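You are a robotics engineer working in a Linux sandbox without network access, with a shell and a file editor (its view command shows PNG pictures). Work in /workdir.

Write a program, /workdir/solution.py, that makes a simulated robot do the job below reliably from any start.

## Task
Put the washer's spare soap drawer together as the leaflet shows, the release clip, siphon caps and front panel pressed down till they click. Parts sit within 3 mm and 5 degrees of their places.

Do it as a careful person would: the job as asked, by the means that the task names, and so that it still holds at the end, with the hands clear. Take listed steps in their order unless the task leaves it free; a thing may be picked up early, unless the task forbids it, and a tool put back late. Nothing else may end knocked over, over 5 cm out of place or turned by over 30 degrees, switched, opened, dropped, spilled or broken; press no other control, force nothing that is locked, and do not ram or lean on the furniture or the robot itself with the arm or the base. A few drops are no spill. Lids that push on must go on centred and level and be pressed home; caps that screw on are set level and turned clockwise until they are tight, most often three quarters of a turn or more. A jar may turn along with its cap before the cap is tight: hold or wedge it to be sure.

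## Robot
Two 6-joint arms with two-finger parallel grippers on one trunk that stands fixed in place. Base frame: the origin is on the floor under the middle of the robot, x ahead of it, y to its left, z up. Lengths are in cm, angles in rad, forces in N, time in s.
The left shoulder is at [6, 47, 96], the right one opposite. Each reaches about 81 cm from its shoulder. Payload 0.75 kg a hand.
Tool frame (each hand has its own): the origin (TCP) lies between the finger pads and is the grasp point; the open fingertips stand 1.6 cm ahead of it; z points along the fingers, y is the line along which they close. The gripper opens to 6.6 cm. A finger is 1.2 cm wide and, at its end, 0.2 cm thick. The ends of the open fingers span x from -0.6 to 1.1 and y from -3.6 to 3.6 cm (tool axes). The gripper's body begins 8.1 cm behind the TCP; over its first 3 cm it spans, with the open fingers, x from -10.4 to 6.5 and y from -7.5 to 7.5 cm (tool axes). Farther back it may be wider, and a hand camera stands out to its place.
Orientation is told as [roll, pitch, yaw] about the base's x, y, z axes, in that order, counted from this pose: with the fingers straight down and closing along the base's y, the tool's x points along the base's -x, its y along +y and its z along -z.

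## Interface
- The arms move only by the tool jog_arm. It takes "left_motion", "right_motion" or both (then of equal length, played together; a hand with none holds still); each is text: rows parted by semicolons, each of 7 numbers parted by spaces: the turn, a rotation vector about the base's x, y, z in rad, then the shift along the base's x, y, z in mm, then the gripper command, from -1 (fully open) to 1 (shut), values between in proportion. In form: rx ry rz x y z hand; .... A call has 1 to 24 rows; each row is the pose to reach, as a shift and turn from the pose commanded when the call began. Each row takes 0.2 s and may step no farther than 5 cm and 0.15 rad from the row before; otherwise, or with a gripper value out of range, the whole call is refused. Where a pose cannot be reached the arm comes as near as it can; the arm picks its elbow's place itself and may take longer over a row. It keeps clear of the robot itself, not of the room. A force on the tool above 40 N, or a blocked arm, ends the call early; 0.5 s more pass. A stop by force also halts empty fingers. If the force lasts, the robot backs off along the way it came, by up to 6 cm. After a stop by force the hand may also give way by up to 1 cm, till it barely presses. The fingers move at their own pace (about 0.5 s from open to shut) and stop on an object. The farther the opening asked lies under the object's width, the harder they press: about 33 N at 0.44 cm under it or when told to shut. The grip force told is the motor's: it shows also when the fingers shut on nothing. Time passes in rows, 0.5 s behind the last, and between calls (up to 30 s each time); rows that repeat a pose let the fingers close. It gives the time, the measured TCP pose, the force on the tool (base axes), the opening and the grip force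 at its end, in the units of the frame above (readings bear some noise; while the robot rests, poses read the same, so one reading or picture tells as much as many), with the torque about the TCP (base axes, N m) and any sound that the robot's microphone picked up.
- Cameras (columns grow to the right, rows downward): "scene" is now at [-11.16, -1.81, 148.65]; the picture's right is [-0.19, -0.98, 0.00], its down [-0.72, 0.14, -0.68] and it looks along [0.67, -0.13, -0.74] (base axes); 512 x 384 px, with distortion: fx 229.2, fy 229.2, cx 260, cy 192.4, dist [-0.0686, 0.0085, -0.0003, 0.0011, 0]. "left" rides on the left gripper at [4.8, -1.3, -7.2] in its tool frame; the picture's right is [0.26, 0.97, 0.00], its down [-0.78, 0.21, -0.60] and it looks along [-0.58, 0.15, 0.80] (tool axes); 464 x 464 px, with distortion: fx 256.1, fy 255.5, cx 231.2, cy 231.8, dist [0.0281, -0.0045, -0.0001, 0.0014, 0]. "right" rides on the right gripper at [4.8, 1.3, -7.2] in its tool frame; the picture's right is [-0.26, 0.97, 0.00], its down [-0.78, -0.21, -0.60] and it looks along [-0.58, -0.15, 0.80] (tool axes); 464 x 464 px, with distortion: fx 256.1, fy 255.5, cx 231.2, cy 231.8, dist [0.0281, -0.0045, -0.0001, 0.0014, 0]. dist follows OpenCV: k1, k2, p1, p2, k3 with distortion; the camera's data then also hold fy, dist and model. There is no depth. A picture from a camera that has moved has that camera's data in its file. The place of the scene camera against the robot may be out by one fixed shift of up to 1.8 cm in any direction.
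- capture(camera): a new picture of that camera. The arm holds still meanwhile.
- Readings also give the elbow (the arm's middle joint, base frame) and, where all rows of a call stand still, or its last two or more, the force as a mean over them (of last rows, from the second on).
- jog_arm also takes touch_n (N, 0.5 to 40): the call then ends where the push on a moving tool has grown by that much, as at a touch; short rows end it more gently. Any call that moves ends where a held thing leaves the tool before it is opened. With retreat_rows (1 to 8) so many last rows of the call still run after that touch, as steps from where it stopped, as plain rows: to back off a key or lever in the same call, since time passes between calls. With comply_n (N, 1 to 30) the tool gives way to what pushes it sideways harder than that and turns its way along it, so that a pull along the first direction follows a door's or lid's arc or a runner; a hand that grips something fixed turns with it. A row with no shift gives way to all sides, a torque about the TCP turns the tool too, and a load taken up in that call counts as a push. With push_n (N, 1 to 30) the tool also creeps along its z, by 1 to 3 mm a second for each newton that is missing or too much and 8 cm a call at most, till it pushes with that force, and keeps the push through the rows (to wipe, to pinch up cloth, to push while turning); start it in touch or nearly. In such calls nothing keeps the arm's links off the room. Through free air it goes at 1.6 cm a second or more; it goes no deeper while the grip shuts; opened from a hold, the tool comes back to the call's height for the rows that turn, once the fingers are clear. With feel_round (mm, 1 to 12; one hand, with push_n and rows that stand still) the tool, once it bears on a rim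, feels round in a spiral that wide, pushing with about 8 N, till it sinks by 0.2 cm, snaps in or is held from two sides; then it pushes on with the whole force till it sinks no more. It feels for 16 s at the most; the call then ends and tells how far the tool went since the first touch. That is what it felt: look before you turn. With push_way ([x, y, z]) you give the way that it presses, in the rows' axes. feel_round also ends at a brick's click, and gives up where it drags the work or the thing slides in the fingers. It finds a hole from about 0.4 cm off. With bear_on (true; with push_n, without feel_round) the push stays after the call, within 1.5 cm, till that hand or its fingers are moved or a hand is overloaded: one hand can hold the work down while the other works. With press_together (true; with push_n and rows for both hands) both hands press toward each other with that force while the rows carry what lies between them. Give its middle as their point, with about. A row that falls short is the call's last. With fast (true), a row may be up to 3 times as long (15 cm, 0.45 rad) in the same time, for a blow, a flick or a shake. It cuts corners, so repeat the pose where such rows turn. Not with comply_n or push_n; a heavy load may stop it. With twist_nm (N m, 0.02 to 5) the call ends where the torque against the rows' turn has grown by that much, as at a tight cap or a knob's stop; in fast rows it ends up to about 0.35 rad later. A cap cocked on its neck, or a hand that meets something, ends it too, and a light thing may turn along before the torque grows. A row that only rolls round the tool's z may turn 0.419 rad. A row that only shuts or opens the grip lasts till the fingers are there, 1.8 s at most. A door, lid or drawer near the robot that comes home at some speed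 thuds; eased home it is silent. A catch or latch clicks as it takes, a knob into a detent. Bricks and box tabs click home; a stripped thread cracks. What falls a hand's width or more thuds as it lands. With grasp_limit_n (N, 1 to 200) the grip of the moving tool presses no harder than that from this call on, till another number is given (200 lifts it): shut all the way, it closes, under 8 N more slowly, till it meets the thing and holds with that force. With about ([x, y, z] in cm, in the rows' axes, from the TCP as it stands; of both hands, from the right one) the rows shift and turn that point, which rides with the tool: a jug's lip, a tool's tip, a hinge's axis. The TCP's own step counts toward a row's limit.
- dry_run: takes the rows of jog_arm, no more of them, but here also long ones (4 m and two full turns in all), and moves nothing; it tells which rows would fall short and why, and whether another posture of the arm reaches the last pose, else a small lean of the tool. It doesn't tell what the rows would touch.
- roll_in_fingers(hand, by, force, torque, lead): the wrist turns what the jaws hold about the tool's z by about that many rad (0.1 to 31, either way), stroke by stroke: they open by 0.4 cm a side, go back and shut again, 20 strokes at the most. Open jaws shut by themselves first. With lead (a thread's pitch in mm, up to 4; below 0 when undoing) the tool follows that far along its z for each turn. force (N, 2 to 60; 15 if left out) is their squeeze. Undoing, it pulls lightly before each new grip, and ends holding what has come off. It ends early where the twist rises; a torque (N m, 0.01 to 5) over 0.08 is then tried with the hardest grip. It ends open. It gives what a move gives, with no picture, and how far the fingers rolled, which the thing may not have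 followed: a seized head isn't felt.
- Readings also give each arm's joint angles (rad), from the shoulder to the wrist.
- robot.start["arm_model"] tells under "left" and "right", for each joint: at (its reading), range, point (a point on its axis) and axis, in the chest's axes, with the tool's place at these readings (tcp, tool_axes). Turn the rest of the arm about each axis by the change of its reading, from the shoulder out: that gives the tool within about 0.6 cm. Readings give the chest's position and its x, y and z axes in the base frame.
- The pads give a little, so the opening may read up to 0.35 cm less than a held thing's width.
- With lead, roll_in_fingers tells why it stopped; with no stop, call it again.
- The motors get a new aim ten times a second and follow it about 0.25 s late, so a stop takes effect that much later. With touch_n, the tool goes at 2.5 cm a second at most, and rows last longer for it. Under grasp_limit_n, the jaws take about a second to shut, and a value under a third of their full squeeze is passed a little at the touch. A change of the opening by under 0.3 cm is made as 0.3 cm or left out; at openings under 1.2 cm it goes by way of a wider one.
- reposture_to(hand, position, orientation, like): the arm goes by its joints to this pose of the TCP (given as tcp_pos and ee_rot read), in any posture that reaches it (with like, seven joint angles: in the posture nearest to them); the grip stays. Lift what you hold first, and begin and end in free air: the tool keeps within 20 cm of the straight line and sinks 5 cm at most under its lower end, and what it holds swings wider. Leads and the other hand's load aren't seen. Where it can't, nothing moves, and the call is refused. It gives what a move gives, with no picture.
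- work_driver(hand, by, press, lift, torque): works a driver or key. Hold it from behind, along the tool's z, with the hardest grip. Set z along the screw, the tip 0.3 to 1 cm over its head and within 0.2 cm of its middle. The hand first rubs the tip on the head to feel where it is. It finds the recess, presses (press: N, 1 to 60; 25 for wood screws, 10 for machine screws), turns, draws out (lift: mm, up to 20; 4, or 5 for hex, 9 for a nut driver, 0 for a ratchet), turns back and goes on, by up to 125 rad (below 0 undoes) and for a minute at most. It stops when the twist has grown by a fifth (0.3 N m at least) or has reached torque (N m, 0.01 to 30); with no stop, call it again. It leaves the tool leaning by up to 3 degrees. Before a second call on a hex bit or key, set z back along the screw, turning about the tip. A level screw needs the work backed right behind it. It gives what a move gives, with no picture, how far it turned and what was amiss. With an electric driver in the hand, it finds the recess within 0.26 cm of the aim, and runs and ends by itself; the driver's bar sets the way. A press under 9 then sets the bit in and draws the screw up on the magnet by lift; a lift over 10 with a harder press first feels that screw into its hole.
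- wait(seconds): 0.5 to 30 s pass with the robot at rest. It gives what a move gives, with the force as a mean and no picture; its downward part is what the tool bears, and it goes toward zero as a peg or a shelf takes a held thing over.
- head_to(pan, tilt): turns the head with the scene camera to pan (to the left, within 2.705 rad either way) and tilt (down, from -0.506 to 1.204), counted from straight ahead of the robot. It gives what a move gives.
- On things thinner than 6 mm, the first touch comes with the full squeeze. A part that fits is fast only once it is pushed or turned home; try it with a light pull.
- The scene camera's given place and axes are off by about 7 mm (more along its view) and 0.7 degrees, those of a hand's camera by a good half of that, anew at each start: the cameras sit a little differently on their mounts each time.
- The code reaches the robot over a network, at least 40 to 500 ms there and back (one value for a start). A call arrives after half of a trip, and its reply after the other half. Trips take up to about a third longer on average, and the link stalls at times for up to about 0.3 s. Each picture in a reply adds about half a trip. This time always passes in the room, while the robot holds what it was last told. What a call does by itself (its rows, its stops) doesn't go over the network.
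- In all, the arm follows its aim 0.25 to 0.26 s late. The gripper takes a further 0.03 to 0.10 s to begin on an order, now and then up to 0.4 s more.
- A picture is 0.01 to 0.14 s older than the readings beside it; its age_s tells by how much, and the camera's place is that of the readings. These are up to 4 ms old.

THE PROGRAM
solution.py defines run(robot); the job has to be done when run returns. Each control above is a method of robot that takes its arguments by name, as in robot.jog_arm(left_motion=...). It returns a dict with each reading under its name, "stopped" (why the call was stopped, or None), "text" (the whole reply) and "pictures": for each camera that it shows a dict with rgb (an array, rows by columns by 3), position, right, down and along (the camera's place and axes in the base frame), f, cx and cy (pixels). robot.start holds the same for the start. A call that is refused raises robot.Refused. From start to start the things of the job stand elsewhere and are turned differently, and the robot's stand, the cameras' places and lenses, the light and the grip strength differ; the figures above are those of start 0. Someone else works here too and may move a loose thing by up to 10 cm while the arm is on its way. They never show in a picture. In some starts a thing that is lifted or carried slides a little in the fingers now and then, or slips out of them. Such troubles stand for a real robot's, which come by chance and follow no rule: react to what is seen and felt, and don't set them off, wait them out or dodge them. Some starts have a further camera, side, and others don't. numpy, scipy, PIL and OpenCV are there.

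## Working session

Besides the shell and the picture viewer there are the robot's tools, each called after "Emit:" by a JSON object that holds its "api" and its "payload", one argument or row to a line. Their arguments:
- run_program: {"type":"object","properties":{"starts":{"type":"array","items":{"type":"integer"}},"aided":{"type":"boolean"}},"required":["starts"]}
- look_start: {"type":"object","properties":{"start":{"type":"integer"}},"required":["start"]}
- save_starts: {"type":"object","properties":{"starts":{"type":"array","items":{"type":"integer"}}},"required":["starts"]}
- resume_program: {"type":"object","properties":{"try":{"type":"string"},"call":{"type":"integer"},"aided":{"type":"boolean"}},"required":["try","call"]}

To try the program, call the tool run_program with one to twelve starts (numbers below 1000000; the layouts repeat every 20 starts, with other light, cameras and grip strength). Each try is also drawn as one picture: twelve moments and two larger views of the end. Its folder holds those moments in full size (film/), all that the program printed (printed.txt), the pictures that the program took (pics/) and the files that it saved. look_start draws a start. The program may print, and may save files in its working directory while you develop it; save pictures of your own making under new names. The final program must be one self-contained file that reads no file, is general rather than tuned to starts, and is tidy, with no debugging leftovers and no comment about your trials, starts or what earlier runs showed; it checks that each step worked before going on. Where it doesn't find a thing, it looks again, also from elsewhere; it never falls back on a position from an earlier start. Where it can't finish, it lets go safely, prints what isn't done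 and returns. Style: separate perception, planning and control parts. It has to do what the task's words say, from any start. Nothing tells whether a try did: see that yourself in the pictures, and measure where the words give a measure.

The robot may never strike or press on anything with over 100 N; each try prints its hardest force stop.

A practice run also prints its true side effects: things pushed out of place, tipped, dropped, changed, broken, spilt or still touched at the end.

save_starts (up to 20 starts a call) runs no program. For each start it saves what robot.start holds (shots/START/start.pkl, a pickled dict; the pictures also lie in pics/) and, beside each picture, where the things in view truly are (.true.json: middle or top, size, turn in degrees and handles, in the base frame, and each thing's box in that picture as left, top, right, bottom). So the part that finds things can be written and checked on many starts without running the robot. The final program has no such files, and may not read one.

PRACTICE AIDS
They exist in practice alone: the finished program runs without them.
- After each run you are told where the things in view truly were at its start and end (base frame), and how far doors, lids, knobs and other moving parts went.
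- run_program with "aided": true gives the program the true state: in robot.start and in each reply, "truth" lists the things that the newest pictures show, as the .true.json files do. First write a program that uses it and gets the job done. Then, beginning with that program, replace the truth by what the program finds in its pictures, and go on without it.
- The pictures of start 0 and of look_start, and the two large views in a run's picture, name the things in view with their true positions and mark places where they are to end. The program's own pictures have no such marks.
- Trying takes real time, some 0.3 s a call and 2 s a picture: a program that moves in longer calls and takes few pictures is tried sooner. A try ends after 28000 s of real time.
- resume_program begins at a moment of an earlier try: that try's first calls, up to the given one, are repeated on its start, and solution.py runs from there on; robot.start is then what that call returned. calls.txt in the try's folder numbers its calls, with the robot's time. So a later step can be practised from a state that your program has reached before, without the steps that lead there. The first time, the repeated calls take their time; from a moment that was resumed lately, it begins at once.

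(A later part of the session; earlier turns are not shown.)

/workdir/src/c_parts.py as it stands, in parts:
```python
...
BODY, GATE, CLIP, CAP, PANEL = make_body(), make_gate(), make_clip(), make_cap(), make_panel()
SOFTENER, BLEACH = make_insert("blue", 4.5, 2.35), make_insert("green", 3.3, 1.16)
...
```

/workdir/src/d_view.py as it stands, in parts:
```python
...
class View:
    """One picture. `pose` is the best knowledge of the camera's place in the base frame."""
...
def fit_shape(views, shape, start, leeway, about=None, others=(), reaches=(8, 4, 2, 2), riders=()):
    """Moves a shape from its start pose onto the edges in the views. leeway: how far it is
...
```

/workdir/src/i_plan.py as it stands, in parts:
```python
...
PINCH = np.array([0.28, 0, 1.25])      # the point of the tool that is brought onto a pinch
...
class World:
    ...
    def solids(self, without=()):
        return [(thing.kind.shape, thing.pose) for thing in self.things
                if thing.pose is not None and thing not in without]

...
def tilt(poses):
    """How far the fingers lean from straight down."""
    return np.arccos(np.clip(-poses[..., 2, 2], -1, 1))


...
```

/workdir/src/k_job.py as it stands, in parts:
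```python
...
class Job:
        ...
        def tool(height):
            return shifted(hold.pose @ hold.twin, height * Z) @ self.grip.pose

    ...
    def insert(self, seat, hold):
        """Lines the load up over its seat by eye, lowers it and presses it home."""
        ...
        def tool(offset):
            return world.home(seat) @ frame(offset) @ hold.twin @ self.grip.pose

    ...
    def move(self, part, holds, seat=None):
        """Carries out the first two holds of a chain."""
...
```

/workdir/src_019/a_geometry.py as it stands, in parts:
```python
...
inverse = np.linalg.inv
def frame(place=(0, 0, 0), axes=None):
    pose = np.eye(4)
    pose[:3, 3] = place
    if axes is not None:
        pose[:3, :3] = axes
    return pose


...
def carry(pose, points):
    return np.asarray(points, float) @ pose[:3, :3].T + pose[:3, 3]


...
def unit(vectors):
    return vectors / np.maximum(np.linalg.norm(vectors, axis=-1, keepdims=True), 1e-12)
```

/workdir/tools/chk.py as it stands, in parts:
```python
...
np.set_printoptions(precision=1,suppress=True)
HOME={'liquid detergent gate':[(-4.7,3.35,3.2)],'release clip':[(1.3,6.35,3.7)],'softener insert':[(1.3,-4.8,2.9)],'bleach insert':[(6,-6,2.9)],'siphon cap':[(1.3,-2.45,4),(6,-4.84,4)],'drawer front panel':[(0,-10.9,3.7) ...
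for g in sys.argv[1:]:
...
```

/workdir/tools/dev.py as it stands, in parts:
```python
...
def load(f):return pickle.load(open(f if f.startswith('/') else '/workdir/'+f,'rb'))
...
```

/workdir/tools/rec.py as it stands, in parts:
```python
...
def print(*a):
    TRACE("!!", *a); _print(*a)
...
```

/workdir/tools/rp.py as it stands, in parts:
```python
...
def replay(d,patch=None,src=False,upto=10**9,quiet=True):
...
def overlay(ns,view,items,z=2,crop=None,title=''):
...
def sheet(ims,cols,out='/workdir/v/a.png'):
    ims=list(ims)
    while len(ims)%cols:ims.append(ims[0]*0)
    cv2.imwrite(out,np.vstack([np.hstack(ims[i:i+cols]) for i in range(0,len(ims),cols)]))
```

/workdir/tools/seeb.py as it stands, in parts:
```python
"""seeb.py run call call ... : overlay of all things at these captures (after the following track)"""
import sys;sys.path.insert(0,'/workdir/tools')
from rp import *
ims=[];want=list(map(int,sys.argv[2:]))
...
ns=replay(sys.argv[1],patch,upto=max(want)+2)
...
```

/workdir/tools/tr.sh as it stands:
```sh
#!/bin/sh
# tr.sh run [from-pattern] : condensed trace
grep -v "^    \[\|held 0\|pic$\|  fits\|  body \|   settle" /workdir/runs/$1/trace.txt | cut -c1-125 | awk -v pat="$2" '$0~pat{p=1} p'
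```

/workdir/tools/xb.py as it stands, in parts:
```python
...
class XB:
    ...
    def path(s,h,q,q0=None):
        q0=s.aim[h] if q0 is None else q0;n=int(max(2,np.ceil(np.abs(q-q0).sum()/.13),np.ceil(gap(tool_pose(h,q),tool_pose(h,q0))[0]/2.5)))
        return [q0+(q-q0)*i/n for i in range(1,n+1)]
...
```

View /workdir/runs/021_start77/film.png

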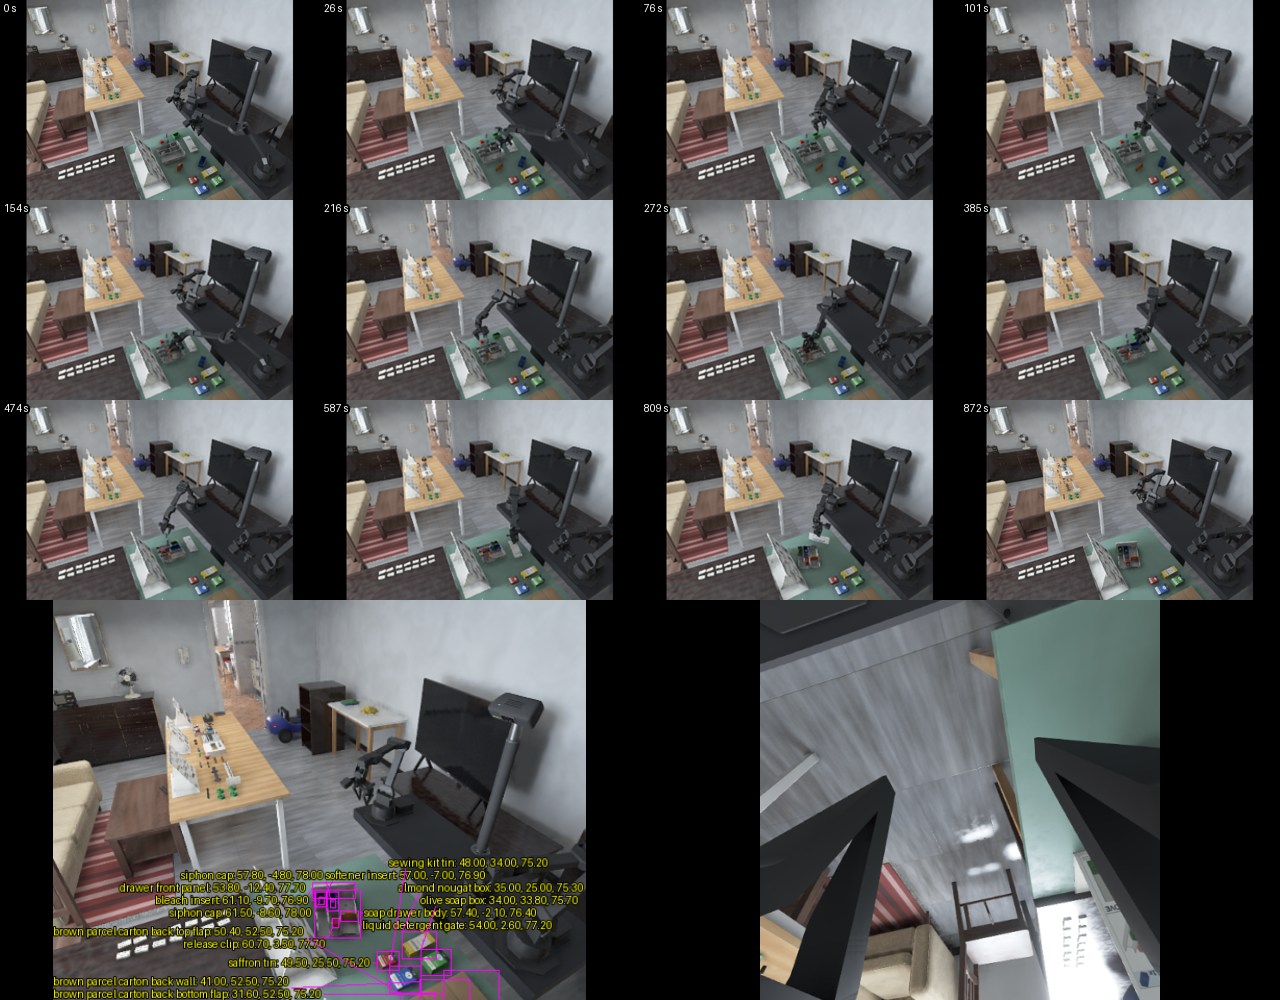

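```bash
cd /workdir && cat > tools/tt.py <<'E'
"""tt.py run from to name... : truth at captures"""
import sys,pickle
L=pickle.load(open(f'/workdir/runs/{sys.argv[1]}/rec.pkl','rb'))
for j in range(int(sys.argv[2]),int(sys.argv[3])):
    n,k,o=L[j]
    if n=='capture':print(j,' | '.join(f"{t['name'][-6:]} {t['centre']} y{t['yaw']:.0f} t{t['tilt']}" for t in o['truth'] if any(s in t['name'] for s in sys.argv[4:])))
E
python3 tools/tt.py 021_start77 362 430 body panel; grep -n "^front panel \[('r', 0" runs/021_start77/trace.txt; awk '/^front panel \[\(.r., 0/{p=1} p' runs/021_start77/trace.txt | head -75 | cut -c1-100
```

```text
363 r body [52.9, -5.3, 76.4] y-93 t0 |  panel [36.4, -20.0, 77.6] y0 t0
366 r body [52.9, -5.3, 76.4] y-93 t0 |  panel [41.9, -4.9, 84.4] y-94 t1
369 r body [52.9, -5.3, 76.4] y-93 t0 |  panel [41.9, -4.9, 83.8] y-93 t1
382 r body [52.7, -5.4, 76.4] y-93 t0 |  panel [41.9, -4.8, 78.6] y-93 t0
387 r body [52.7, -5.5, 76.4] y-93 t0 |  panel [41.7, -5.0, 82.9] y-93 t4
389 r body [52.7, -5.5, 76.4] y-93 t0 |  panel [41.6, -5.1, 82.9] y-92 t4
402 r body [52.6, -5.6, 76.4] y-92 t0 |  panel [41.6, -5.1, 78.0] y-92 t2
406 r body [52.3, -5.7, 80.4] y-92 t2 |  panel [41.4, -5.3, 82.6] y-92 t1
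409 r body [54.8, -9.4, 91.3] y-90 t25 |  panel [43.8, -8.9, 89.7] y-90 t25
411 r body [61.5, -20.6, 84.5] y-140 t40 |  panel [54.0, -17.1, 92.1] y-139 t41
413 r body [51.2, 4.5, 88.1] y2 t22 |  panel [51.7, -7.3, 87.7] y3 t26
415 r body [39.4, -16.6, 84.8] y105 t17 |  panel [48.8, -14.7, 91.7] y104 t12
417 r body [39.7, -13.1, 86.1] y-162 t6 |  panel [35.9, -3.0, 90.9] y-162 t9
420 r body [59.3, 0.7, 83.1] y-26 t7 |  panel [54.3, -9.1, 87.4] y-25 t3
425 r body [57.6, -1.9, 76.4] y-20 t0 |  panel [45.1, -10.7, 90.8] y-44 t24
428 r body [57.6, -1.9, 76.4] y-20 t0 |  panel [40.9, -12.1, 81.4] y135 t3
364:front panel [('r', 0, 1.4), ('r', 0, 1.4)] t 634.5
front panel [('r', 0, 1.4), ('r', 0, 1.4)] t 634.5
# 352 pic
  confirm 0.63 0.86 347 [-0.07 -0.01  0.01]
   settle 2 0.8
    [0.06 0.06 3.02] 0.01 [1.2 1.4 3.2]
    [ 0.01 -0.05  2.44] 0 [1.3 0.7 3.5]
    [-0.07 -0.05  1.95] 0.01 [0.1 0.3 2.4]
    [-0.03 -0.03  1.36] 0 [0.3 0.3 3.4]
    [0.03 0.03 0.97] 0.11 [1.4 0.8 3.5]
    [0.04 0.03 0.48] 0.12 [1.7 0.8 4. ]
    [0.04 0.04 0.04] 0.16 [1.4 1.2 3.8]
  grasp [0.04 0.04 0.04] opening 1.31 1.4
# 363 pic
  taken 0.67 [ 0.    0.02 -0.04]
# 366 pic
  SLID 0.69 31 63 [ 0.03  0.03 -1.14] [ 0.42 -0.47 -0.28]
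  body 0.67 665 [-0.   -0.02  0.01] [0.   0.01 0.01]
  miss [ 0.17 -0.03  5.92] [ 0.58 -0.75 -0.41]
   settle 2 0.7
# 369 pic
  held 0.69 60 61 [-0.   -0.01  0.01] [0.06 0.1  0.  ]
  body 0.71 614 [-0.01 -0.   -0.03] [0.   0.01 0.01]
  miss [ 0.15 -0.09  5.29] [0.03 0.24 0.15]
    [ 0.04 -0.08  4.75] 0.1 [1.4 1.9 3.5]
    [ 0.01 -0.04  4.21] 0.07 [2.2 1.5 3. ]
    [-0.05 -0.    3.73] 0.09 [0.9 1.8 2. ]
    [-0.01  0.02  3.25] 0.11 [1.7 3.  2.1]
    [0.01 0.06 2.68] 0.04 [1.7 1.4 4.2]
    [0.04 0.02 2.21] 0.07 [1.2 2.2 2.8]
    [0.02 0.03 1.66] 0.02 [1.7 2.2 3.3]
    [0.05 0.03 1.14] 0 [1.1 1.3 3.1]
    [-0.03 -0.07  0.69] 0.05 [1.  0.3 1.8]
    [-0.04 -0.05  0.19] 0.05 [1.1 1.4 2.3]
    [-0.07 -0.14 -0.1 ] 0 [-1.7 -2.3  2. ]
# 382 pic
  SLID 0.65 42 52 [ 0.06 -0.25  0.8 ] [-0.5   5.22 -0.35]
  body 0.59 271 [-0.15 -0.13  0.  ] [ 0.    0.01 -0.  ]
  miss [-0.48  0.02  0.9 ] [-0.22  5.02 -0.37]
  blocked
   settle 3 0.5
# 387 pic
  SLID 0.74 48 57 [ 0.07  0.01 -0.08] [-0.63 -1.21 -0.47]
  body 0.7 571 [-0.05 -0.08 -0.01] [-0.   -0.    0.01]
  miss [ 0.   -0.06  5.15] [-0.73 -0.9  -0.52]
   settle 1 0.4
# 389 pic
  held 0.75 58 58 [ 0.    0.01 -0.01] [-0.01  0.09 -0.02]
  body 0.71 566 [ 0.02 -0.01  0.02] [-0.01 -0.    0.01]
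  miss [-0.01 -0.1   5.17] [-0.09  0.12 -0.23]
    [0.02 0.1  4.73] 0.23 [1.7 2.  2.1]
    [0.04 0.14 4.16] 0.16 [2.8 3.5 3.7]
    [0.04 0.18 3.79] 0.29 [1.4 2.1 3. ]
    [-0.03  0.04  3.19] 0.19 [0.7 0.6 2.7]
    [-0.03  0.04  2.71] 0.21 [1.4 2.  2.2]
    [-0.03  0.01  2.22] 0.22 [1.3 2.2 3. ]
    [0.   0.03 1.98] 0.48 [1.8 1.5 5.6]
    [-0.    0.04  1.52] 0.52 [0.6 1.  5.3]
    [-0.01 -0.02  0.88] 0.38 [1.4 0.8 4.5]
    [-0.03 -0.1   0.37] 0.37 [-2.9 -2.7  4.7]
    [-0.04 -0.1   0.04] 0.41 [-4.2 -4.9  6.2]
# 402 pic
  SLID 0.67 43 58 [-0.07  0.11  0.38] [ 0.76 -0.06  0.43]
  body 0.61 247 [-0.11  0.03 -0.03] [-0.  0. -0.]
  miss [-0.13  0.02  0.58] [ 0.85  0.12 -0.3 ]
  blocked
   settle 2 1.0
# 406 pic
  SLID 0.7 50 63 [-0.04 -0.01 -0.9 ] [-0.4  -0.94  0.17]
  body 0.22 543 [ 0.24 -0.38 -0.01] [-0.24  0.38  0.01]
!! front panel: the drawer's body is no longer there
# 409 pic
  body 0.13 1340 [-0.22 -0.11 -0.  ] [0.22 0.11 0.  ]
body search True [52.07 -5.35 73.8 ]
# 411 pic
  body 0.14 1235 [ 0.5  -0.68 -0.08] [-0.5   0.68  0.08]
```

```bash
cd /workdir && cat tools/seeb.py; export OMP_NUM_THREADS=1; cat > /tmp/t30.py <<'E'
import sys;sys.path.insert(0,'/workdir/tools')
from rp import *
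run=sys.argv[1];want=list(map(int,sys.argv[2:]));ims=[];store=[]
def patch(ns):
    E=ns['Eyes'];f=E.track_held
    def th(s,part,view,held):
        out=f(s,part,view,held);i=ns['fake'].i
        store.append((i,part.name,view,held,out,[(sh,T) for sh,T in s.world.solids([part])]))
        if i in want:
            ims.append(overlay(ns,view,[(part.kind.shape,view.tool@held)],1.4,title=f'{i} before'))
            ims.append(overlay(ns,view,[(part.kind.shape,view.tool@(held if out is None else out))],1.4,title=f'{i} after'))
        return out
    E.track_held=th
replay(run,patch,upto=max(want)+1);sheet(ims,2)
E
python3 /tmp/t30.py 021_start77 366 382
```

```text
"""seeb.py run call call ... : overlay of all things at these captures (after the following track)"""
import sys;sys.path.insert(0,'/workdir/tools')
from rp import *
ims=[];want=list(map(int,sys.argv[2:]))
def patch(ns):
    E=ns['Eyes'];l0=E.look;F=ns['Link'];c0=F.call;st={}
    def flush():
        if 'v' in st:
            w=ns['job'].world;ims.append(overlay(ns,st.pop('v'),w.solids(),z=1.5 if len(want)>2 else 2,title=str(st['i'])))
    def look(s,arm):
        v=l0(s,arm)
        if ns['fake'].i in want:st.update(v=v,i=ns['fake'].i)
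        return v
    def call(s,*a,**k):flush();return c0(s,*a,**k)
    E.look=look;F.call=call
ns=replay(sys.argv[1],patch,upto=max(want)+2)
sheet(ims,min(3,len(ims)) if len(ims)!=4 else 2,os.environ.get('OUT','/workdir/v/a.png'))
replay: End('end at 383')
```

View /workdir/v/a.png

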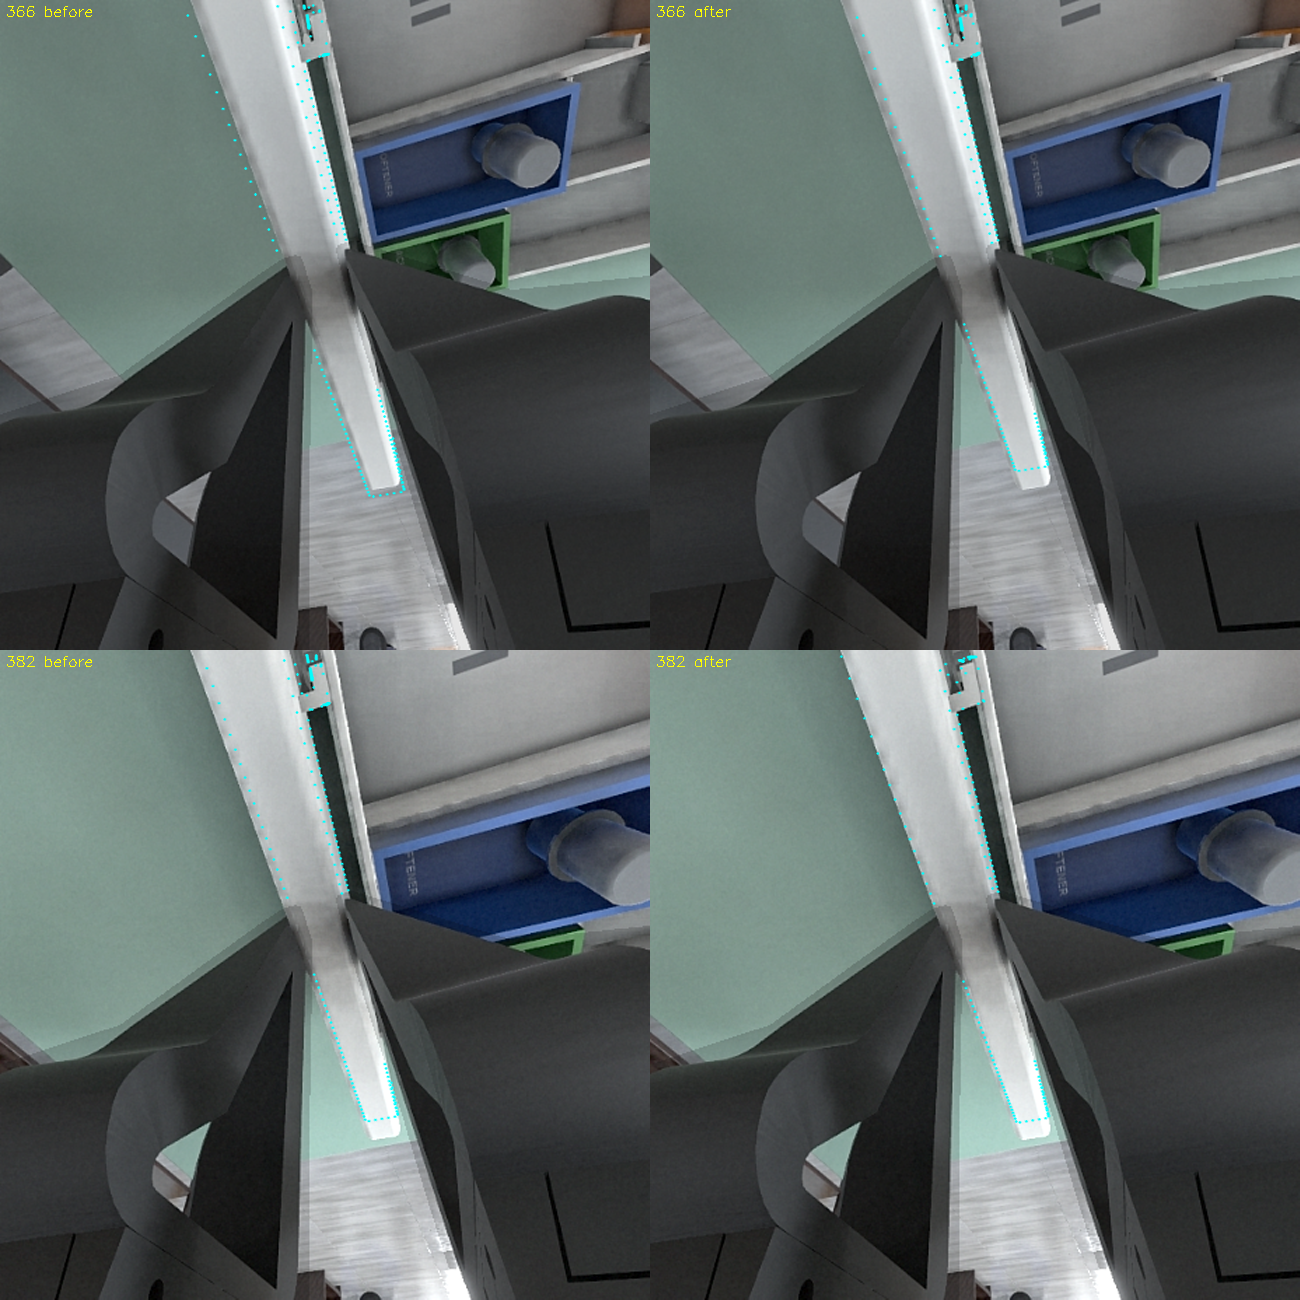

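```bash
cd /workdir && for r in 67 69 72 73; do echo == $r; grep -v "^    \[\|  fits\|confirm\|taken\|found\|   settle" runs/021_start$r/trace.txt | grep -B9 -A1 "blocked" | grep -v "  body" | cut -c1-100 | awk '/pic$/{n=$2;next}{print n,$0}'; done
```

```text
== 67
   miss [ 0.21 -0.05  3.22] [-2.17  0.27 -0.13]
152   held 0.74 67 72 [ 0.04 -0.01 -0.04] [-1.22  0.17 -0.13]
152   miss [-0.    0.04  1.11] [-1.32  0.23 -0.19]
157   held 0.73 60 66 [ 0.01 -0.    0.  ] [ 0.19  0.03 -0.01]
157   miss [-0.1   0.06  0.51] [-0.58 -0.1   0.29]
157   blocked
== 69
   miss [ 0.29 -0.    1.59] [-0.56 -1.31 -0.37]
124   SLID 0.45 28 42 [ 0.29  0.07 -0.16] [-1.08 -7.19 -0.63]
124   miss [ 0.28 -0.3   1.19] [0.91 7.16 0.32]
128   held 0.43 41 40 [-0.01 -0.    0.  ] [0.05 0.27 0.06]
128   miss [ 0.29 -0.3   1.19] [0.9  7.72 0.69]
128   blocked
131 --
131   miss [-0.15 -0.04  6.3 ] [-1.08  0.17  0.79]
260   held 0.61 118 119 [-0.    0.   -0.01] [ 0.03 -0.31  0.03]
260   miss [ 0.02 -0.02  4.16] [ 0.19 -0.42 -0.08]
267   held 0.67 125 127 [ 0.01 -0.08  0.09] [ 1.52 -0.16 -0.33]
267   miss [-0.09  0.34  2.54] [ 2.22 -0.25 -0.89]
267   blocked
== 72
   miss [-0.15  0.01  3.  ] [ 1.5   2.55 -0.1 ]
253   held 0.5 35 37 [-0.   -0.02 -0.01] [-0.21 -0.15  0.03]
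253   miss [-0.07  0.06  2.94] [0.12 0.28 0.05]
261   SLID 0.62 29 34 [ 0.   -0.04 -0.01] [ 0.41 -0.03  0.08]
261   miss [0.07 0.01 0.77] [-0.26 -0.32  1.11]
261   blocked
== 73
   miss [-0.12 -0.07  6.13] [ 0.16  0.51 -0.49]
192   held 0.71 134 133 [-0. -0.  0.] [0.02 0.07 0.05]
192   miss [0.03 0.1  4.32] [-0.01  0.01  0.07]
202   held 0.76 115 116 [-0.01  0.04 -0.02] [ 0.15  1.36 -0.06]
202   miss [0.29 0.05 1.36] [ 0.64  0.44 -0.16]
202   blocked
205 --
205   miss [-0.01  0.15  4.25] [-0.23 -0.65  0.54]
210   held 0.73 138 139 [ 0.01 -0.01 -0.03] [0.16 0.02 0.08]
210   miss [-0.05  0.01  4.18] [ 0.21 -0.06 -0.05]
219   held 0.74 107 109 [-0.01  0.03 -0.01] [ 0.08  1.21 -0.05]
219   miss [-0.01  0.03  1.38] [0.43 1.41 0.44]
219   blocked
226 --
226   miss [0.2  0.05 4.15] [-0.29 -1.62  0.01]
233   held 0.7 132 133 [ 0.   -0.   -0.01] [0.04 0.01 0.05]
233   miss [0.   0.   4.35] [-0.03 -0.14  0.08]
243   held 0.73 104 107 [-0.    0.03 -0.02] [ 0.13  1.35 -0.04]
243   miss [0.02 0.06 1.35] [0.6  0.98 0.3 ]
243   blocked
251 --
251   miss [0.23 0.12 4.3 ] [-0.17 -1.43 -0.19]
255   held 0.72 135 135 [ 0.   -0.   -0.01] [0.07 0.01 0.01]
255   miss [-0.01  0.02  4.26] [ 0.18 -0.03 -0.01]
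265   held 0.73 107 109 [-0.01  0.03 -0.  ] [ 0.08  1.19 -0.01]
265   miss [0.03 0.05 1.4 ] [0.89 0.71 0.13]
265   blocked
265 !! softener insert: the softener insert does not go in
```

```bash
cd /workdir && sh tools/tr.sh 021_start73 "^softener" | grep -v "  miss\|blocked" | head -22; awk '/# 210 pic/{p=1} /# 219 pic/{p=0} p' runs/021_start73/trace.txt | cut -c1-80; python3 tools/tt.py 021_start73 185 222 body soft; python3 tools/tt.py 021_start69 108 132 body clip;  python3 tools/tt.py 021_start69 255 270 body soft blea; awk '/# 260 pic/{p=1} /# 267 pic/{p=0} p' runs/021_start69/trace.txt | cut -c1-80; python3 tools/seeb.py 021_start73 210 219
```

```text
softener insert [('l', 1, 0.3), ('l', 0, 0.3)] t 353.2
  confirm 0.73 0.97 596 [ 0.01 -0.06  0.  ]
  grasp [0.09 0.02 0.03] opening 0.18 0.3
  taken 0.62 [-0.04 -0.07 -0.02]
!! softener insert: the softener insert does not go in
  down [0.01 0.06 0.07]
softener insert [('l', 10, 4.3), ('l', 10, 4.3)] t 545.9
  confirm 0.82 1.11 410 [ 0.05 -0.08  0.  ]
  grasp [-0.12  0.11 -0.17] opening 4.17 4.3
  taken 0.81 [0.03 0.11 0.02]
  clicked False drop 0.5
  seating softener insert [-0.05  0.01  0.01] 1.2
bleach insert [('r', 10, 4.3), ('r', 10, 4.3)] t 596.8
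  confirm 0.84 1.13 452 [ 0.05 -0.03  0.01]
  grasp [-0.06 -0.05  0.07] opening 4.17 4.3
  taken 0.78 [-0.02 -0.1   0.04]
  clicked False drop 1.5
  seating bleach insert [-0.04  0.03 -0.01] 0.3
siphon cap [('r', 20, 1.8), ('r', 20, 1.8)] t 658.2
  confirm 0.56 0.78 207 [ 0.12  0.04 -0.03]
  grasp [-0.03 -0.04  0.02] opening 1.65 1.8
  taken 0.59 [ 0.11  0.07 -0.02]
# 210 pic
  held 0.73 138 139 [ 0.01 -0.01 -0.03] [0.16 0.02 0.08]
  body 0.61 311 [-0.02 -0.02 -0.02] [ 0.  0. -0.]
  miss [-0.05  0.01  4.18] [ 0.21 -0.06 -0.05]
    [-0.03  0.07  3.57] 0 [-3.4  3.8  2.4]
    [0.05 0.01 3.16] 0.08 [ 0.8 -0.7  3. ]
    [ 0.11 -0.05  2.65] 0.07 [ 1.  -1.3  2.5]
    [ 0.08 -0.01  2.16] 0.08 [ 4.2 -4.1  2.6]
    [-0.   -0.04  1.65] 0.08 [ 0.9 -2.7  3.1]
    [-0.06  0.05  1.12] 0.05 [-5.4  7.   5.1]
    [ 0.04 -0.08  1.14] 0.57 [-5.7  6.3  8.5]
192 r body [50.1, 3.2, 76.4] y-92 t0 | insert [45.3, 2.1, 81.3] y-93 t1
202 r body [50.3, 2.9, 76.4] y-92 t0 | insert [45.4, 1.8, 78.4] y-93 t1
205 r body [50.2, 3.1, 76.4] y-93 t0 | insert [45.4, 2.2, 81.2] y-92 t1
210 r body [50.2, 3.1, 76.4] y-93 t0 | insert [45.2, 2.2, 81.1] y-93 t1
219 r body [50.2, 3.1, 76.4] y-93 t0 | insert [45.3, 2.1, 78.3] y-93 t1
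111 r body [51.5, 7.3, 76.4] y-163 t0 | e clip [52.4, 1.0, 78.8] y-163 t18
124 r body [52.4, 7.3, 76.4] y-164 t0 | e clip [52.7, 1.1, 78.7] y-163 t18
128 r body [52.6, 7.5, 76.4] y-163 t0 | e clip [52.9, 1.3, 78.7] y-162 t19
131 r body [52.6, 7.5, 76.4] y-163 t0 | e clip [53.4, 1.2, 78.7] y-164 t11
258 r body [54.4, 7.7, 76.4] y-164 t0 | insert [51.8, 11.8, 76.9] y-164 t0 | insert [47.1, 11.7, 83.2] y-163 t0
260 r body [54.4, 7.7, 76.4] y-164 t0 | insert [51.8, 11.8, 76.9] y-164 t0 | insert [46.9, 11.6, 81.1] y-164 t1
267 r body [54.4, 7.6, 76.4] y-164 t0 | insert [51.8, 11.8, 76.9] y-164 t0 | insert [47.2, 11.4, 79.4] y-165 t2
# 260 pic
  held 0.61 118 119 [-0.    0.   -0.01] [ 0.03 -0.31  0.03]
  body 0.42 235 [0.02 0.01 0.02] [-0.    0.01  0.01]
  miss [ 0.02 -0.02  4.16] [ 0.19 -0.42 -0.08]
    [-0.11  0.03  1.71] 0 [-3.6  3.7  1.8]
    [-0.05 -0.03  1.26] 0.05 [-4.1  4.2  1.8]
    [ 0.1  -0.15  0.94] 0.23 [ 1.4 -2.2  3.4]
    [ 0.09 -0.14  0.6 ] 0.39 [ 4.1 -2.8  8.4]
    [ 0.16 -0.19  0.53] 0.82 [ 7.1 -6.  14.3]
replay: End('end at 221')
```

View /workdir/v/a.png

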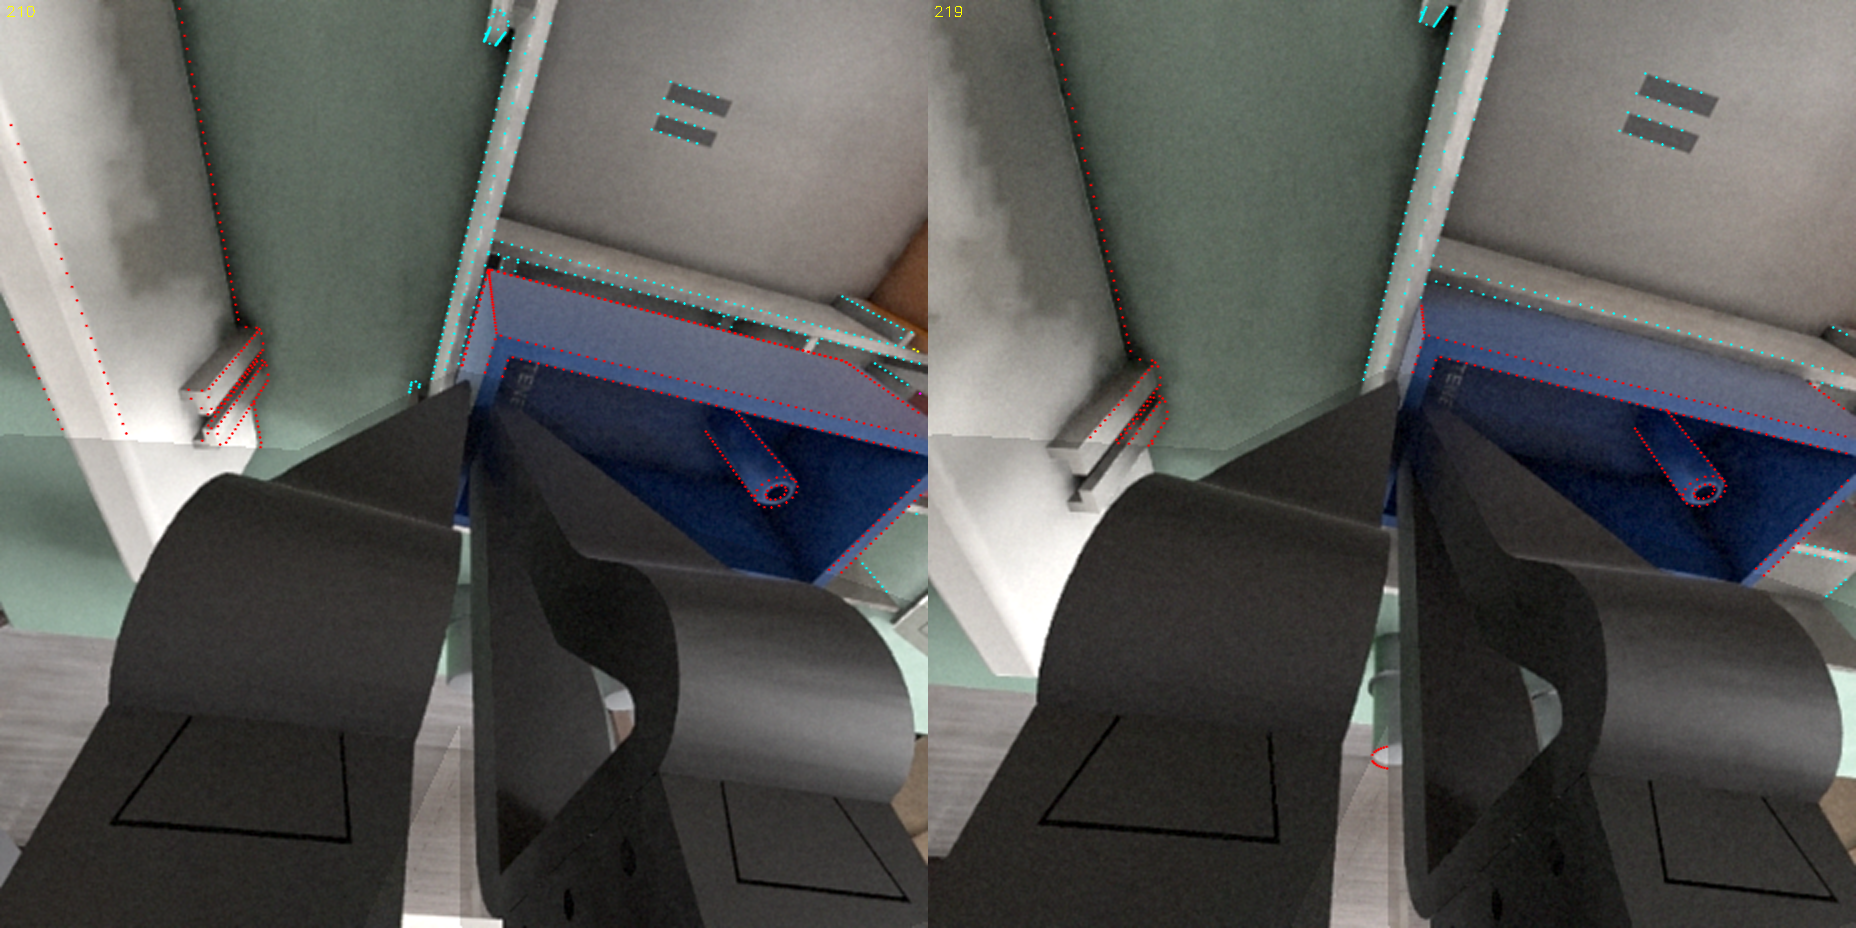

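```bash
cd /workdir && awk '/^release clip/{p=1} /# 132 /{p=0} p' runs/021_start69/trace.txt | head -52 | cut -c1-100; python3 tools/tt.py 021_start69 85 112 body clip; python3 /tmp/t30.py 021_start69 101 111
```

```text
release clip [('r', 30, 3.2), ('r', 30, 3.2)] t 205.2
# 85 pic
  confirm 0.59 0.88 307 [ 0.01 -0.04  0.05]
   settle 1 0.8
    [-0.16 -0.18  2.64] 0 [-4.6 -2.7  2.4]
    [-0.17 -0.17  1.96] 0 [-10.3  -6.2   2.8]
    [-0.1  -0.    1.48] 0.02 [-7.1 -5.   2.5]
    [-0.1  -0.01  0.96] 0.01 [-9.4 -5.8  3.4]
    [0.03 0.03 0.49] 0.04 [-9.  -5.9  3.1]
    [0.1  0.07 0.15] 0.19 [-2.8 -3.6  2.7]
    [0.14 0.11 0.17] 0.36 [0.2 0.5 3.4]
    [0.16 0.11 0.12] 0.47 [ 1.6 -0.1  2.8]
    [-0.02  0.04 -0.22] 0.25 [2.7 1.9 2.5]
  grasp [-0.02  0.04 -0.22] opening 3.14 3.2
# 97 pic
  taken 0.6 [-0.11  0.02  0.03]
# 102 pic
  SLID 0.49 41 48 [-0.19 -0.09  0.3 ] [ 0.92 11.    0.27]
  body 0.68 498 [-0.05 -0.03 -0.02] [-0. -0. -0.]
  miss [0.3  0.14 3.62] [ -0.74 -11.1    0.3 ]
   settle 1 0.5
# 104 pic
  SLID 0.46 44 51 [-0.15 -0.06  0.15] [-0.22  6.53 -0.39]
  body 0.66 429 [-0.01 -0.   -0.01] [-0. -0. -0.]
  miss [0.21 0.03 1.52] [-0.02 -6.56 -0.64]
   settle 2 1.0
# 107 pic
  held 0.39 38 40 [-0.03 -0.02  0.03] [-0.12  0.46 -0.01]
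  body 0.63 457 [0.2  0.12 0.01] [-0. -0. -0.]
  miss [0.28 0.08 1.52] [ 0.2  -0.24 -0.38]
   settle 3 0.7
# 111 pic
  held 0.37 34 39 [-0.06 -0.    0.06] [0.37 1.34 0.11]
  body 0.64 462 [ 0.17  0.12 -0.01] [ 0. -0. -0.]
  miss [ 0.29 -0.    1.59] [-0.56 -1.31 -0.37]
   settle 12 1.3
# 124 pic
  SLID 0.45 28 42 [ 0.29  0.07 -0.16] [-1.08 -7.19 -0.63]
  body 0.65 467 [ 0.79 -0.    0.01] [ 0. -0. -0.]
  miss [ 0.28 -0.3   1.19] [0.91 7.16 0.32]
    [-0.26  0.27  1.03] 0.49 [-4.6 -4.3 11. ]
    [-0.1   0.36  1.02] 0.98 [-6.6 -6.6 14.8]
# 128 pic
  held 0.43 41 40 [-0.01 -0.    0.  ] [0.05 0.27 0.06]
  body 0.68 473 [0.26 0.18 0.01] [ 0. -0. -0.]
  miss [ 0.29 -0.3   1.19] [0.9  7.72 0.69]
  blocked
   settle 1 0.4
# 131 pic
  SLID 0.44 38 47 [-0.17 -0.05  0.19] [0.24 6.05 0.03]
  body 0.69 433 [-0.02 -0.01 -0.02] [ 0. -0. -0.]
  miss [ 0.27 -0.01  1.49] [-0.4  -6.14 -0.15]
85 r body [51.2, 7.1, 76.4] y-163 t0 | e clip [60.9, -9.0, 75.1] y-127 t0
97 r body [51.2, 7.1, 76.4] y-163 t0 | e clip [60.9, -9.0, 75.1] y-127 t0
102 r body [51.2, 7.1, 76.4] y-163 t0 | e clip [52.0, 0.5, 81.0] y-164 t0
104 r body [51.2, 7.1, 76.4] y-163 t0 | e clip [52.1, 0.7, 78.8] y-164 t11
107 r body [51.4, 7.2, 76.4] y-163 t0 | e clip [52.2, 0.8, 78.8] y-163 t18
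111 r body [51.5, 7.3, 76.4] y-163 t0 | e clip [52.4, 1.0, 78.8] y-163 t18
replay: End('end at 112')
```

```bash
cd /workdir && cat > tools/mkheld.py <<'E'
"""mkheld.py run... : dumps every carry (views, truth) to /tmp/held/RUN.pkl"""
import sys;sys.path.insert(0,'/workdir/tools')
from rp import *
os.makedirs('/tmp/held',exist_ok=True)
NAME={'detergent gate':'liquid detergent gate','front panel':'drawer front panel'}
def patch(ns):
    E=ns['Eyes'];f=E.track_held;carry=ns['carry'];J=ns['Job'];p0=J.pick
    KINDS={id(ns[k].shape):k for k in 'BODY GATE CLIP CAP PANEL SOFTENER BLEACH'.split()}
    def entry(s,part,view,held):
        fk=ns['fake'];i=max(j for j in range(fk.i+1) if fk.log[j][0]=='capture')
        T=fk.log[i][2].get('truth') or []
        c=[t for t in T if t['name']==NAME.get(part.name,part.name)]
        a=carry(view.tool@held,part.kind.shape.middle)
        t=min(c,key=lambda t:np.linalg.norm(t['centre']-a)) if c else None
        return dict(i=i,pic=fk.log[i][2]['pictures'][view.side],pose=view.pose,tool=view.tool,blocked=view.blocked,labels=view.labels,opening=view.opening,others=[(KINDS[id(sh)],P) for sh,P in s.world.solids([part])],truth=t,held=held,side=view.side,table=s.world.table)
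    l0=E.look
    def look(s,arm):ns['lastview']=l0(s,arm);return ns['lastview']
    E.look=look
    def pick(s,part,hold):
        l=J.lift
        def lift(s,*a):
            if s.load and not hasattr(s,'_d'):D.append(dict(kind=KINDS[id(part.kind.shape)],first=entry(s.eyes,part,ns['lastview'],s.held),views=[]));s._d=1
            return l(s,*a)
        J.lift=lift
        try:return p0(s,part,hold)
        finally:J.lift=l;s.__dict__.pop('_d',0)
    J.pick=pick
    def th(s,part,view,held):
        D[-1]['views'].append(entry(s,part,view,held));return f(s,part,view,held)
    E.track_held=th
for r in sys.argv[1:]:
    D=[];replay(r,patch);pickle.dump(D,open(f'/tmp/held/{r}.pkl','wb'));print(r,len(D),flush=True)
E
export OMP_NUM_THREADS=1; ls -d runs/020* runs/021* | sed 's/runs.//' | grep -v start66 | xargs -P2 -n4 python3 tools/mkheld.py 2>&1 | tr '\n' ' '
```

```text
021_start64 11 020_start48 10 021_start65 9 020_start55 9 021_start67 10 020_start62 9 020_start63 8 021_start69 9 021_start74 8 021_start70 8 021_start76 8 021_start71 10 021_start72 9 021_start77 12 021_start73 10 
```

```bash
cd /workdir && cat > /tmp/hd.py <<'E'
import pickle,glob,sys,os,time
os.environ['OMP_NUM_THREADS']='1'
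def TRACE(*a):pass
exec(''.join(open(f).read() for f in sorted(glob.glob('/workdir/src/*.py'))))
np.set_printoptions(precision=2,suppress=True,linewidth=200)
def carries():
    for f in sorted(glob.glob('/tmp/held/*.pkl')):
        for c in pickle.load(open(f,'rb')):
            c['run']=f[-9:-4];yield c
def mkv(e):
    v=View(e['pic']);v.pose,v.tool,v.blocked,v.labels,v.opening=e['pose'],e['tool'],e['blocked'],e['labels'],e['opening'];return v
def others(e):return [(globals()[k].shape,P) for k,P in e['others']]
def err(c,e,held):
    """estimate - truth, less what it was when taken"""
    k=globals()[c['kind']];f=c['first']
    if not e['truth'] or not f['truth']:return np.full(3,np.nan),np.nan
    off=carry(f['tool']@f['held'],k.shape.middle)-f['truth']['centre']
    P=e['tool']@held
    return carry(P,k.shape.middle)-e['truth']['centre']-off,np.degrees(np.arccos(np.clip(P[2,2],-1,1)))-e['truth']['tilt']
E
cat > /tmp/t31.py <<'E'
exec(open('/tmp/hd.py').read())
for c in carries():
    f=c['first'];es=[err(c,e,f['held']) for e in c['views']]
    if es and (np.nanmax([abs(d[2]) for d,a in es])>0.25 or np.nanmax([abs(a) for d,a in es])>3):
        print(c['run'],c['kind'],'tilt %.0f'%np.degrees(tilt(f['tool'])),'; '.join(f"{e['i']} {d.round(1)} {a:.0f}" for e,(d,a) in zip(c['views'][:4],es)))
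E
python3 /tmp/t31.py
```

```text
art55 PANEL tilt 0 325 [-0.1  0.2  0.3] -1; 328 [0.  0.1 0.3] -0; 342 [0.1 0.1 0.4] 1
art62 SOFTENER tilt 1 154 [0.2 0.  1. ] -1; 162 [0.2 0.1 1. ] 1; 173 [0.2 0.  0.9] 1
art65 SOFTENER tilt 10 159 [ 0.  -0.   0.3] -1; 162 [ 0.1 -0.1  0.3] 0; 173 [ 0.  -0.1  0.3] 0
art65 CAP tilt 10 235 [-0.1  0.2  0.3] -1; 243 [-0.1  0.2  0.3] 1; 251 [-0.1  0.2  0.3] 1
art72 BLEACH tilt 11 208 [-0.1  0.1  0.6] -0; 210 [-0.1  0.2  0.6] -1; 222 [-0.1  0.2  0.6] -1
art72 CAP tilt 30 326 [-0.1 -0.   0.2] -2; 333 [-0.1 -0.   0.4] 2; 340 [-0.1 -0.1  0.4] 3
art72 PANEL tilt 0 364 [-0.  -0.1  0.5] -1; 367 [-0.1 -0.1  0.5] -0; 381 [-0.   0.   0.5] -0
art76 CLIP tilt 20 119 [-0.  -0.1 -0. ] 0; 125 [ 0.  -0.1  0.3] -1; 132 [ 0.  -0.1  0.3] 0
art77 GATE tilt 49 53 [-0.   0.1  0.6] -2; 64 [-0.   0.1  0.6] 2; 67 [-0.   0.1  0.7] 2; 75 [-0.   0.1  0.7] 2
art77 PANEL tilt 0 366 [-0.1  0.1  0.3] -1; 369 [-0.1  0.1  0.3] -0; 382 [-0.1  0.   0.3] 0; 387 [-0.1  0.1  0.3] 1
```

```bash
cd /workdir && cat > /tmp/t32.py <<'E'
exec(open('/tmp/hd.py').read())
def track(kind,view,held,oth,P):
    pinch=view.tool@frame(PINCH);down=unit(view.tool[2,:3]*(-1,0,-1))
    def fit_from(move,leeway,reaches):return fit_shape([view],kind.shape,pinch@move@frame(-PINCH)@held,leeway,pinch,oth,reaches)
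    stayed=fit_from(frame(),P['tight'],(3,2,2))
    slid=max((fit_from(frame(w*down),P['tight2'],(3,2)) for w in np.arange(-0.3,1.4,P['step'])),key=lambda f:f.support)
    fit=slid if slid.support>P['k']*stayed.support+P['c'] else stayed
    return inverse(view.tool)@fit.pose,fit,stayed,slid
V={'a':dict(tight=[.02,.02,.02,.05,.04,.05],tight2=[.02,.02,.02,.05,.04,.05],step=.15,k=1.1,c=2),
   'b':dict(tight=[.01,.01,.01,.03,.03,.03],tight2=[.01,.01,.01,.03,.03,.03],step=.1,k=1.1,c=2),
   'c':dict(tight=[.01,.005,.01,.02,.03,.03],tight2=[.01,.005,.01,.02,.03,.03],step=.1,k=1.05,c=2)}
for name in sys.argv[1:]:
    R=[]
    for c in carries():
        if c['run']=='art69' and c['kind']=='CLIP':c['views']=[e for e in c['views'] if e['i']==102 or e['i']>140]
        held=c['first']['held'];k=globals()[c['kind']]
        for n,e in enumerate(c['views'][:5]):
            held,fit,st,sl=track(k,mkv(e),held,others(e),V[name]);d,a=err(c,e,held)
            R.append((c['kind'],*d,a))
            if abs(d[2])>0.24 or abs(a)>3:print(name,c['run'],c['kind'],e['i'],d,'%.1f'%a,'slid' if fit is sl else 'stay',round(st.support),round(sl.support),'true slide %.1f'%err(c,e,c['first']['held'])[0][2])
    for k in 'GATE CLIP SOFTENER BLEACH CAP PANEL'.split():
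        A=np.array([r[1:] for r in R if r[0]==k]);print(name,k,len(A),np.nanmean(A,0),np.sqrt(np.nanmean(A**2,0)))
E
(python3 /tmp/t32.py a > /tmp/a.txt & python3 /tmp/t32.py c > /tmp/b.txt; wait); cat /tmp/a.txt /tmp/b.txt
```

```text
a art55 PANEL 299 [-0.08 -0.15  0.24] -0.7 stay 77 76 true slide 0.2
a art65 CAP 235 [-0.17  0.2  -0.28] -0.6 slid 17 27 true slide 0.3
a art65 CAP 243 [-0.11  0.16 -0.29] 0.2 stay 28 28 true slide 0.3
a art65 CAP 251 [-0.16  0.2  -0.33] 0.2 stay 27 27 true slide 0.3
a art77 PANEL 366 [-0.02  0.09 -0.86] -0.0 slid 31 61 true slide 0.3
a art77 PANEL 369 [-0.04  0.08 -0.89] -0.7 stay 59 61 true slide 0.3
a art77 PANEL 382 [-0.11  0.01 -0.86] 0.4 stay 43 48 true slide 0.3
a art77 PANEL 387 [-0.03 -0.   -0.83] 1.0 stay 59 60 true slide 0.3
a art77 PANEL 389 [ 0.01  0.04 -0.78] 0.3 stay 62 62 true slide 0.4
a GATE 48 [-0.03 -0.02 -0.01  0.12] [0.12 0.12 0.05 0.54]
a CLIP 66 [-0.    0.03  0.02  0.18] [0.11 0.14 0.08 1.14]
a SOFTENER 51 [ 0.03  0.04 -0.03 -0.16] [0.13 0.08 0.05 0.56]
a BLEACH 50 [-0.02  0.03 -0.03  0.02] [0.13 0.1  0.06 0.74]
a CAP 100 [-0.05  0.03 -0.05 -0.09] [0.15 0.1  0.1  0.76]
a PANEL 61 [ 0.02  0.04 -0.07 -0.07] [0.13 0.13 0.25 0.59]
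c art65 CAP 235 [-0.16  0.2  -0.28] -0.5 slid 18 26 true slide 0.3
c art65 CAP 243 [-0.1   0.15 -0.28] 0.4 stay 27 27 true slide 0.3
c art65 CAP 251 [-0.15  0.2  -0.31] 0.3 stay 27 27 true slide 0.3
c art76 CLIP 125 [ 0.07 -0.05  0.28] -0.5 stay 43 46 true slide 0.3
c art76 PANEL 292 [-0.03 -0.05 -0.95] 0.2 slid 57 63 true slide -0.1
c art76 PANEL 297 [-0.01 -0.02 -0.96] -0.1 stay 57 57 true slide -0.1
c art76 PANEL 300 [-0.01 -0.11 -0.95] 0.5 stay 60 60 true slide -0.0
c art76 PANEL 306 [-0.07 -0.07 -0.93] 0.1 stay 55 55 true slide -0.0
c art76 PANEL 320 [-0.04 -0.11 -0.89] 0.0 stay 25 27 true slide 0.0
c art77 PANEL 366 [-0.01  0.09 -0.68] -0.4 slid 31 63 true slide 0.3
c art77 PANEL 369 [-0.03  0.07 -0.72] -0.5 stay 62 62 true slide 0.3
c art77 PANEL 382 [-0.07  0.01 -0.6 ] 0.2 slid 46 52 true slide 0.3
c art77 PANEL 387 [-0.01  0.02 -0.59] 0.9 stay 60 61 true slide 0.3
c art77 PANEL 389 [ 0.02  0.05 -0.55] 0.0 stay 60 61 true slide 0.4
c GATE 48 [-0.03 -0.02 -0.01  0.01] [0.12 0.12 0.06 0.45]
c CLIP 66 [-0.    0.03  0.03 -0.03] [0.1  0.14 0.08 0.8 ]
c SOFTENER 51 [ 0.03  0.03 -0.03 -0.24] [0.13 0.08 0.05 0.55]
c BLEACH 50 [-0.02  0.02 -0.02 -0.08] [0.13 0.1  0.06 0.62]
c CAP 100 [-0.05  0.03 -0.06 -0.11] [0.14 0.1  0.1  0.66]
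c PANEL 61 [ 0.03  0.03 -0.13 -0.04] [0.13 0.12 0.33 0.47]
```

```bash
cd /workdir && cat > /tmp/t33.py <<'E'
exec(open('/tmp/hd.py').read())
sys.path.insert(0,'/workdir/tools');from rp import overlay,sheet
ims=[]
for c in carries():
    if c['kind']=='PANEL' and (c['run'],round(np.degrees(tilt(c['first']['tool']))/10)) in (('art76',1),('art76',0),('art48',4),('art48',5),('art64',4),('art71',1)):
        e=c['views'][0];ims.append(overlay(globals(),mkv(e),[(PANEL.shape,e['tool']@c['first']['held'])],1.6,title=c['run']))
print(len(ims));sheet(ims[:4],2)
E
python3 /tmp/t33.py
```

```text
4
```

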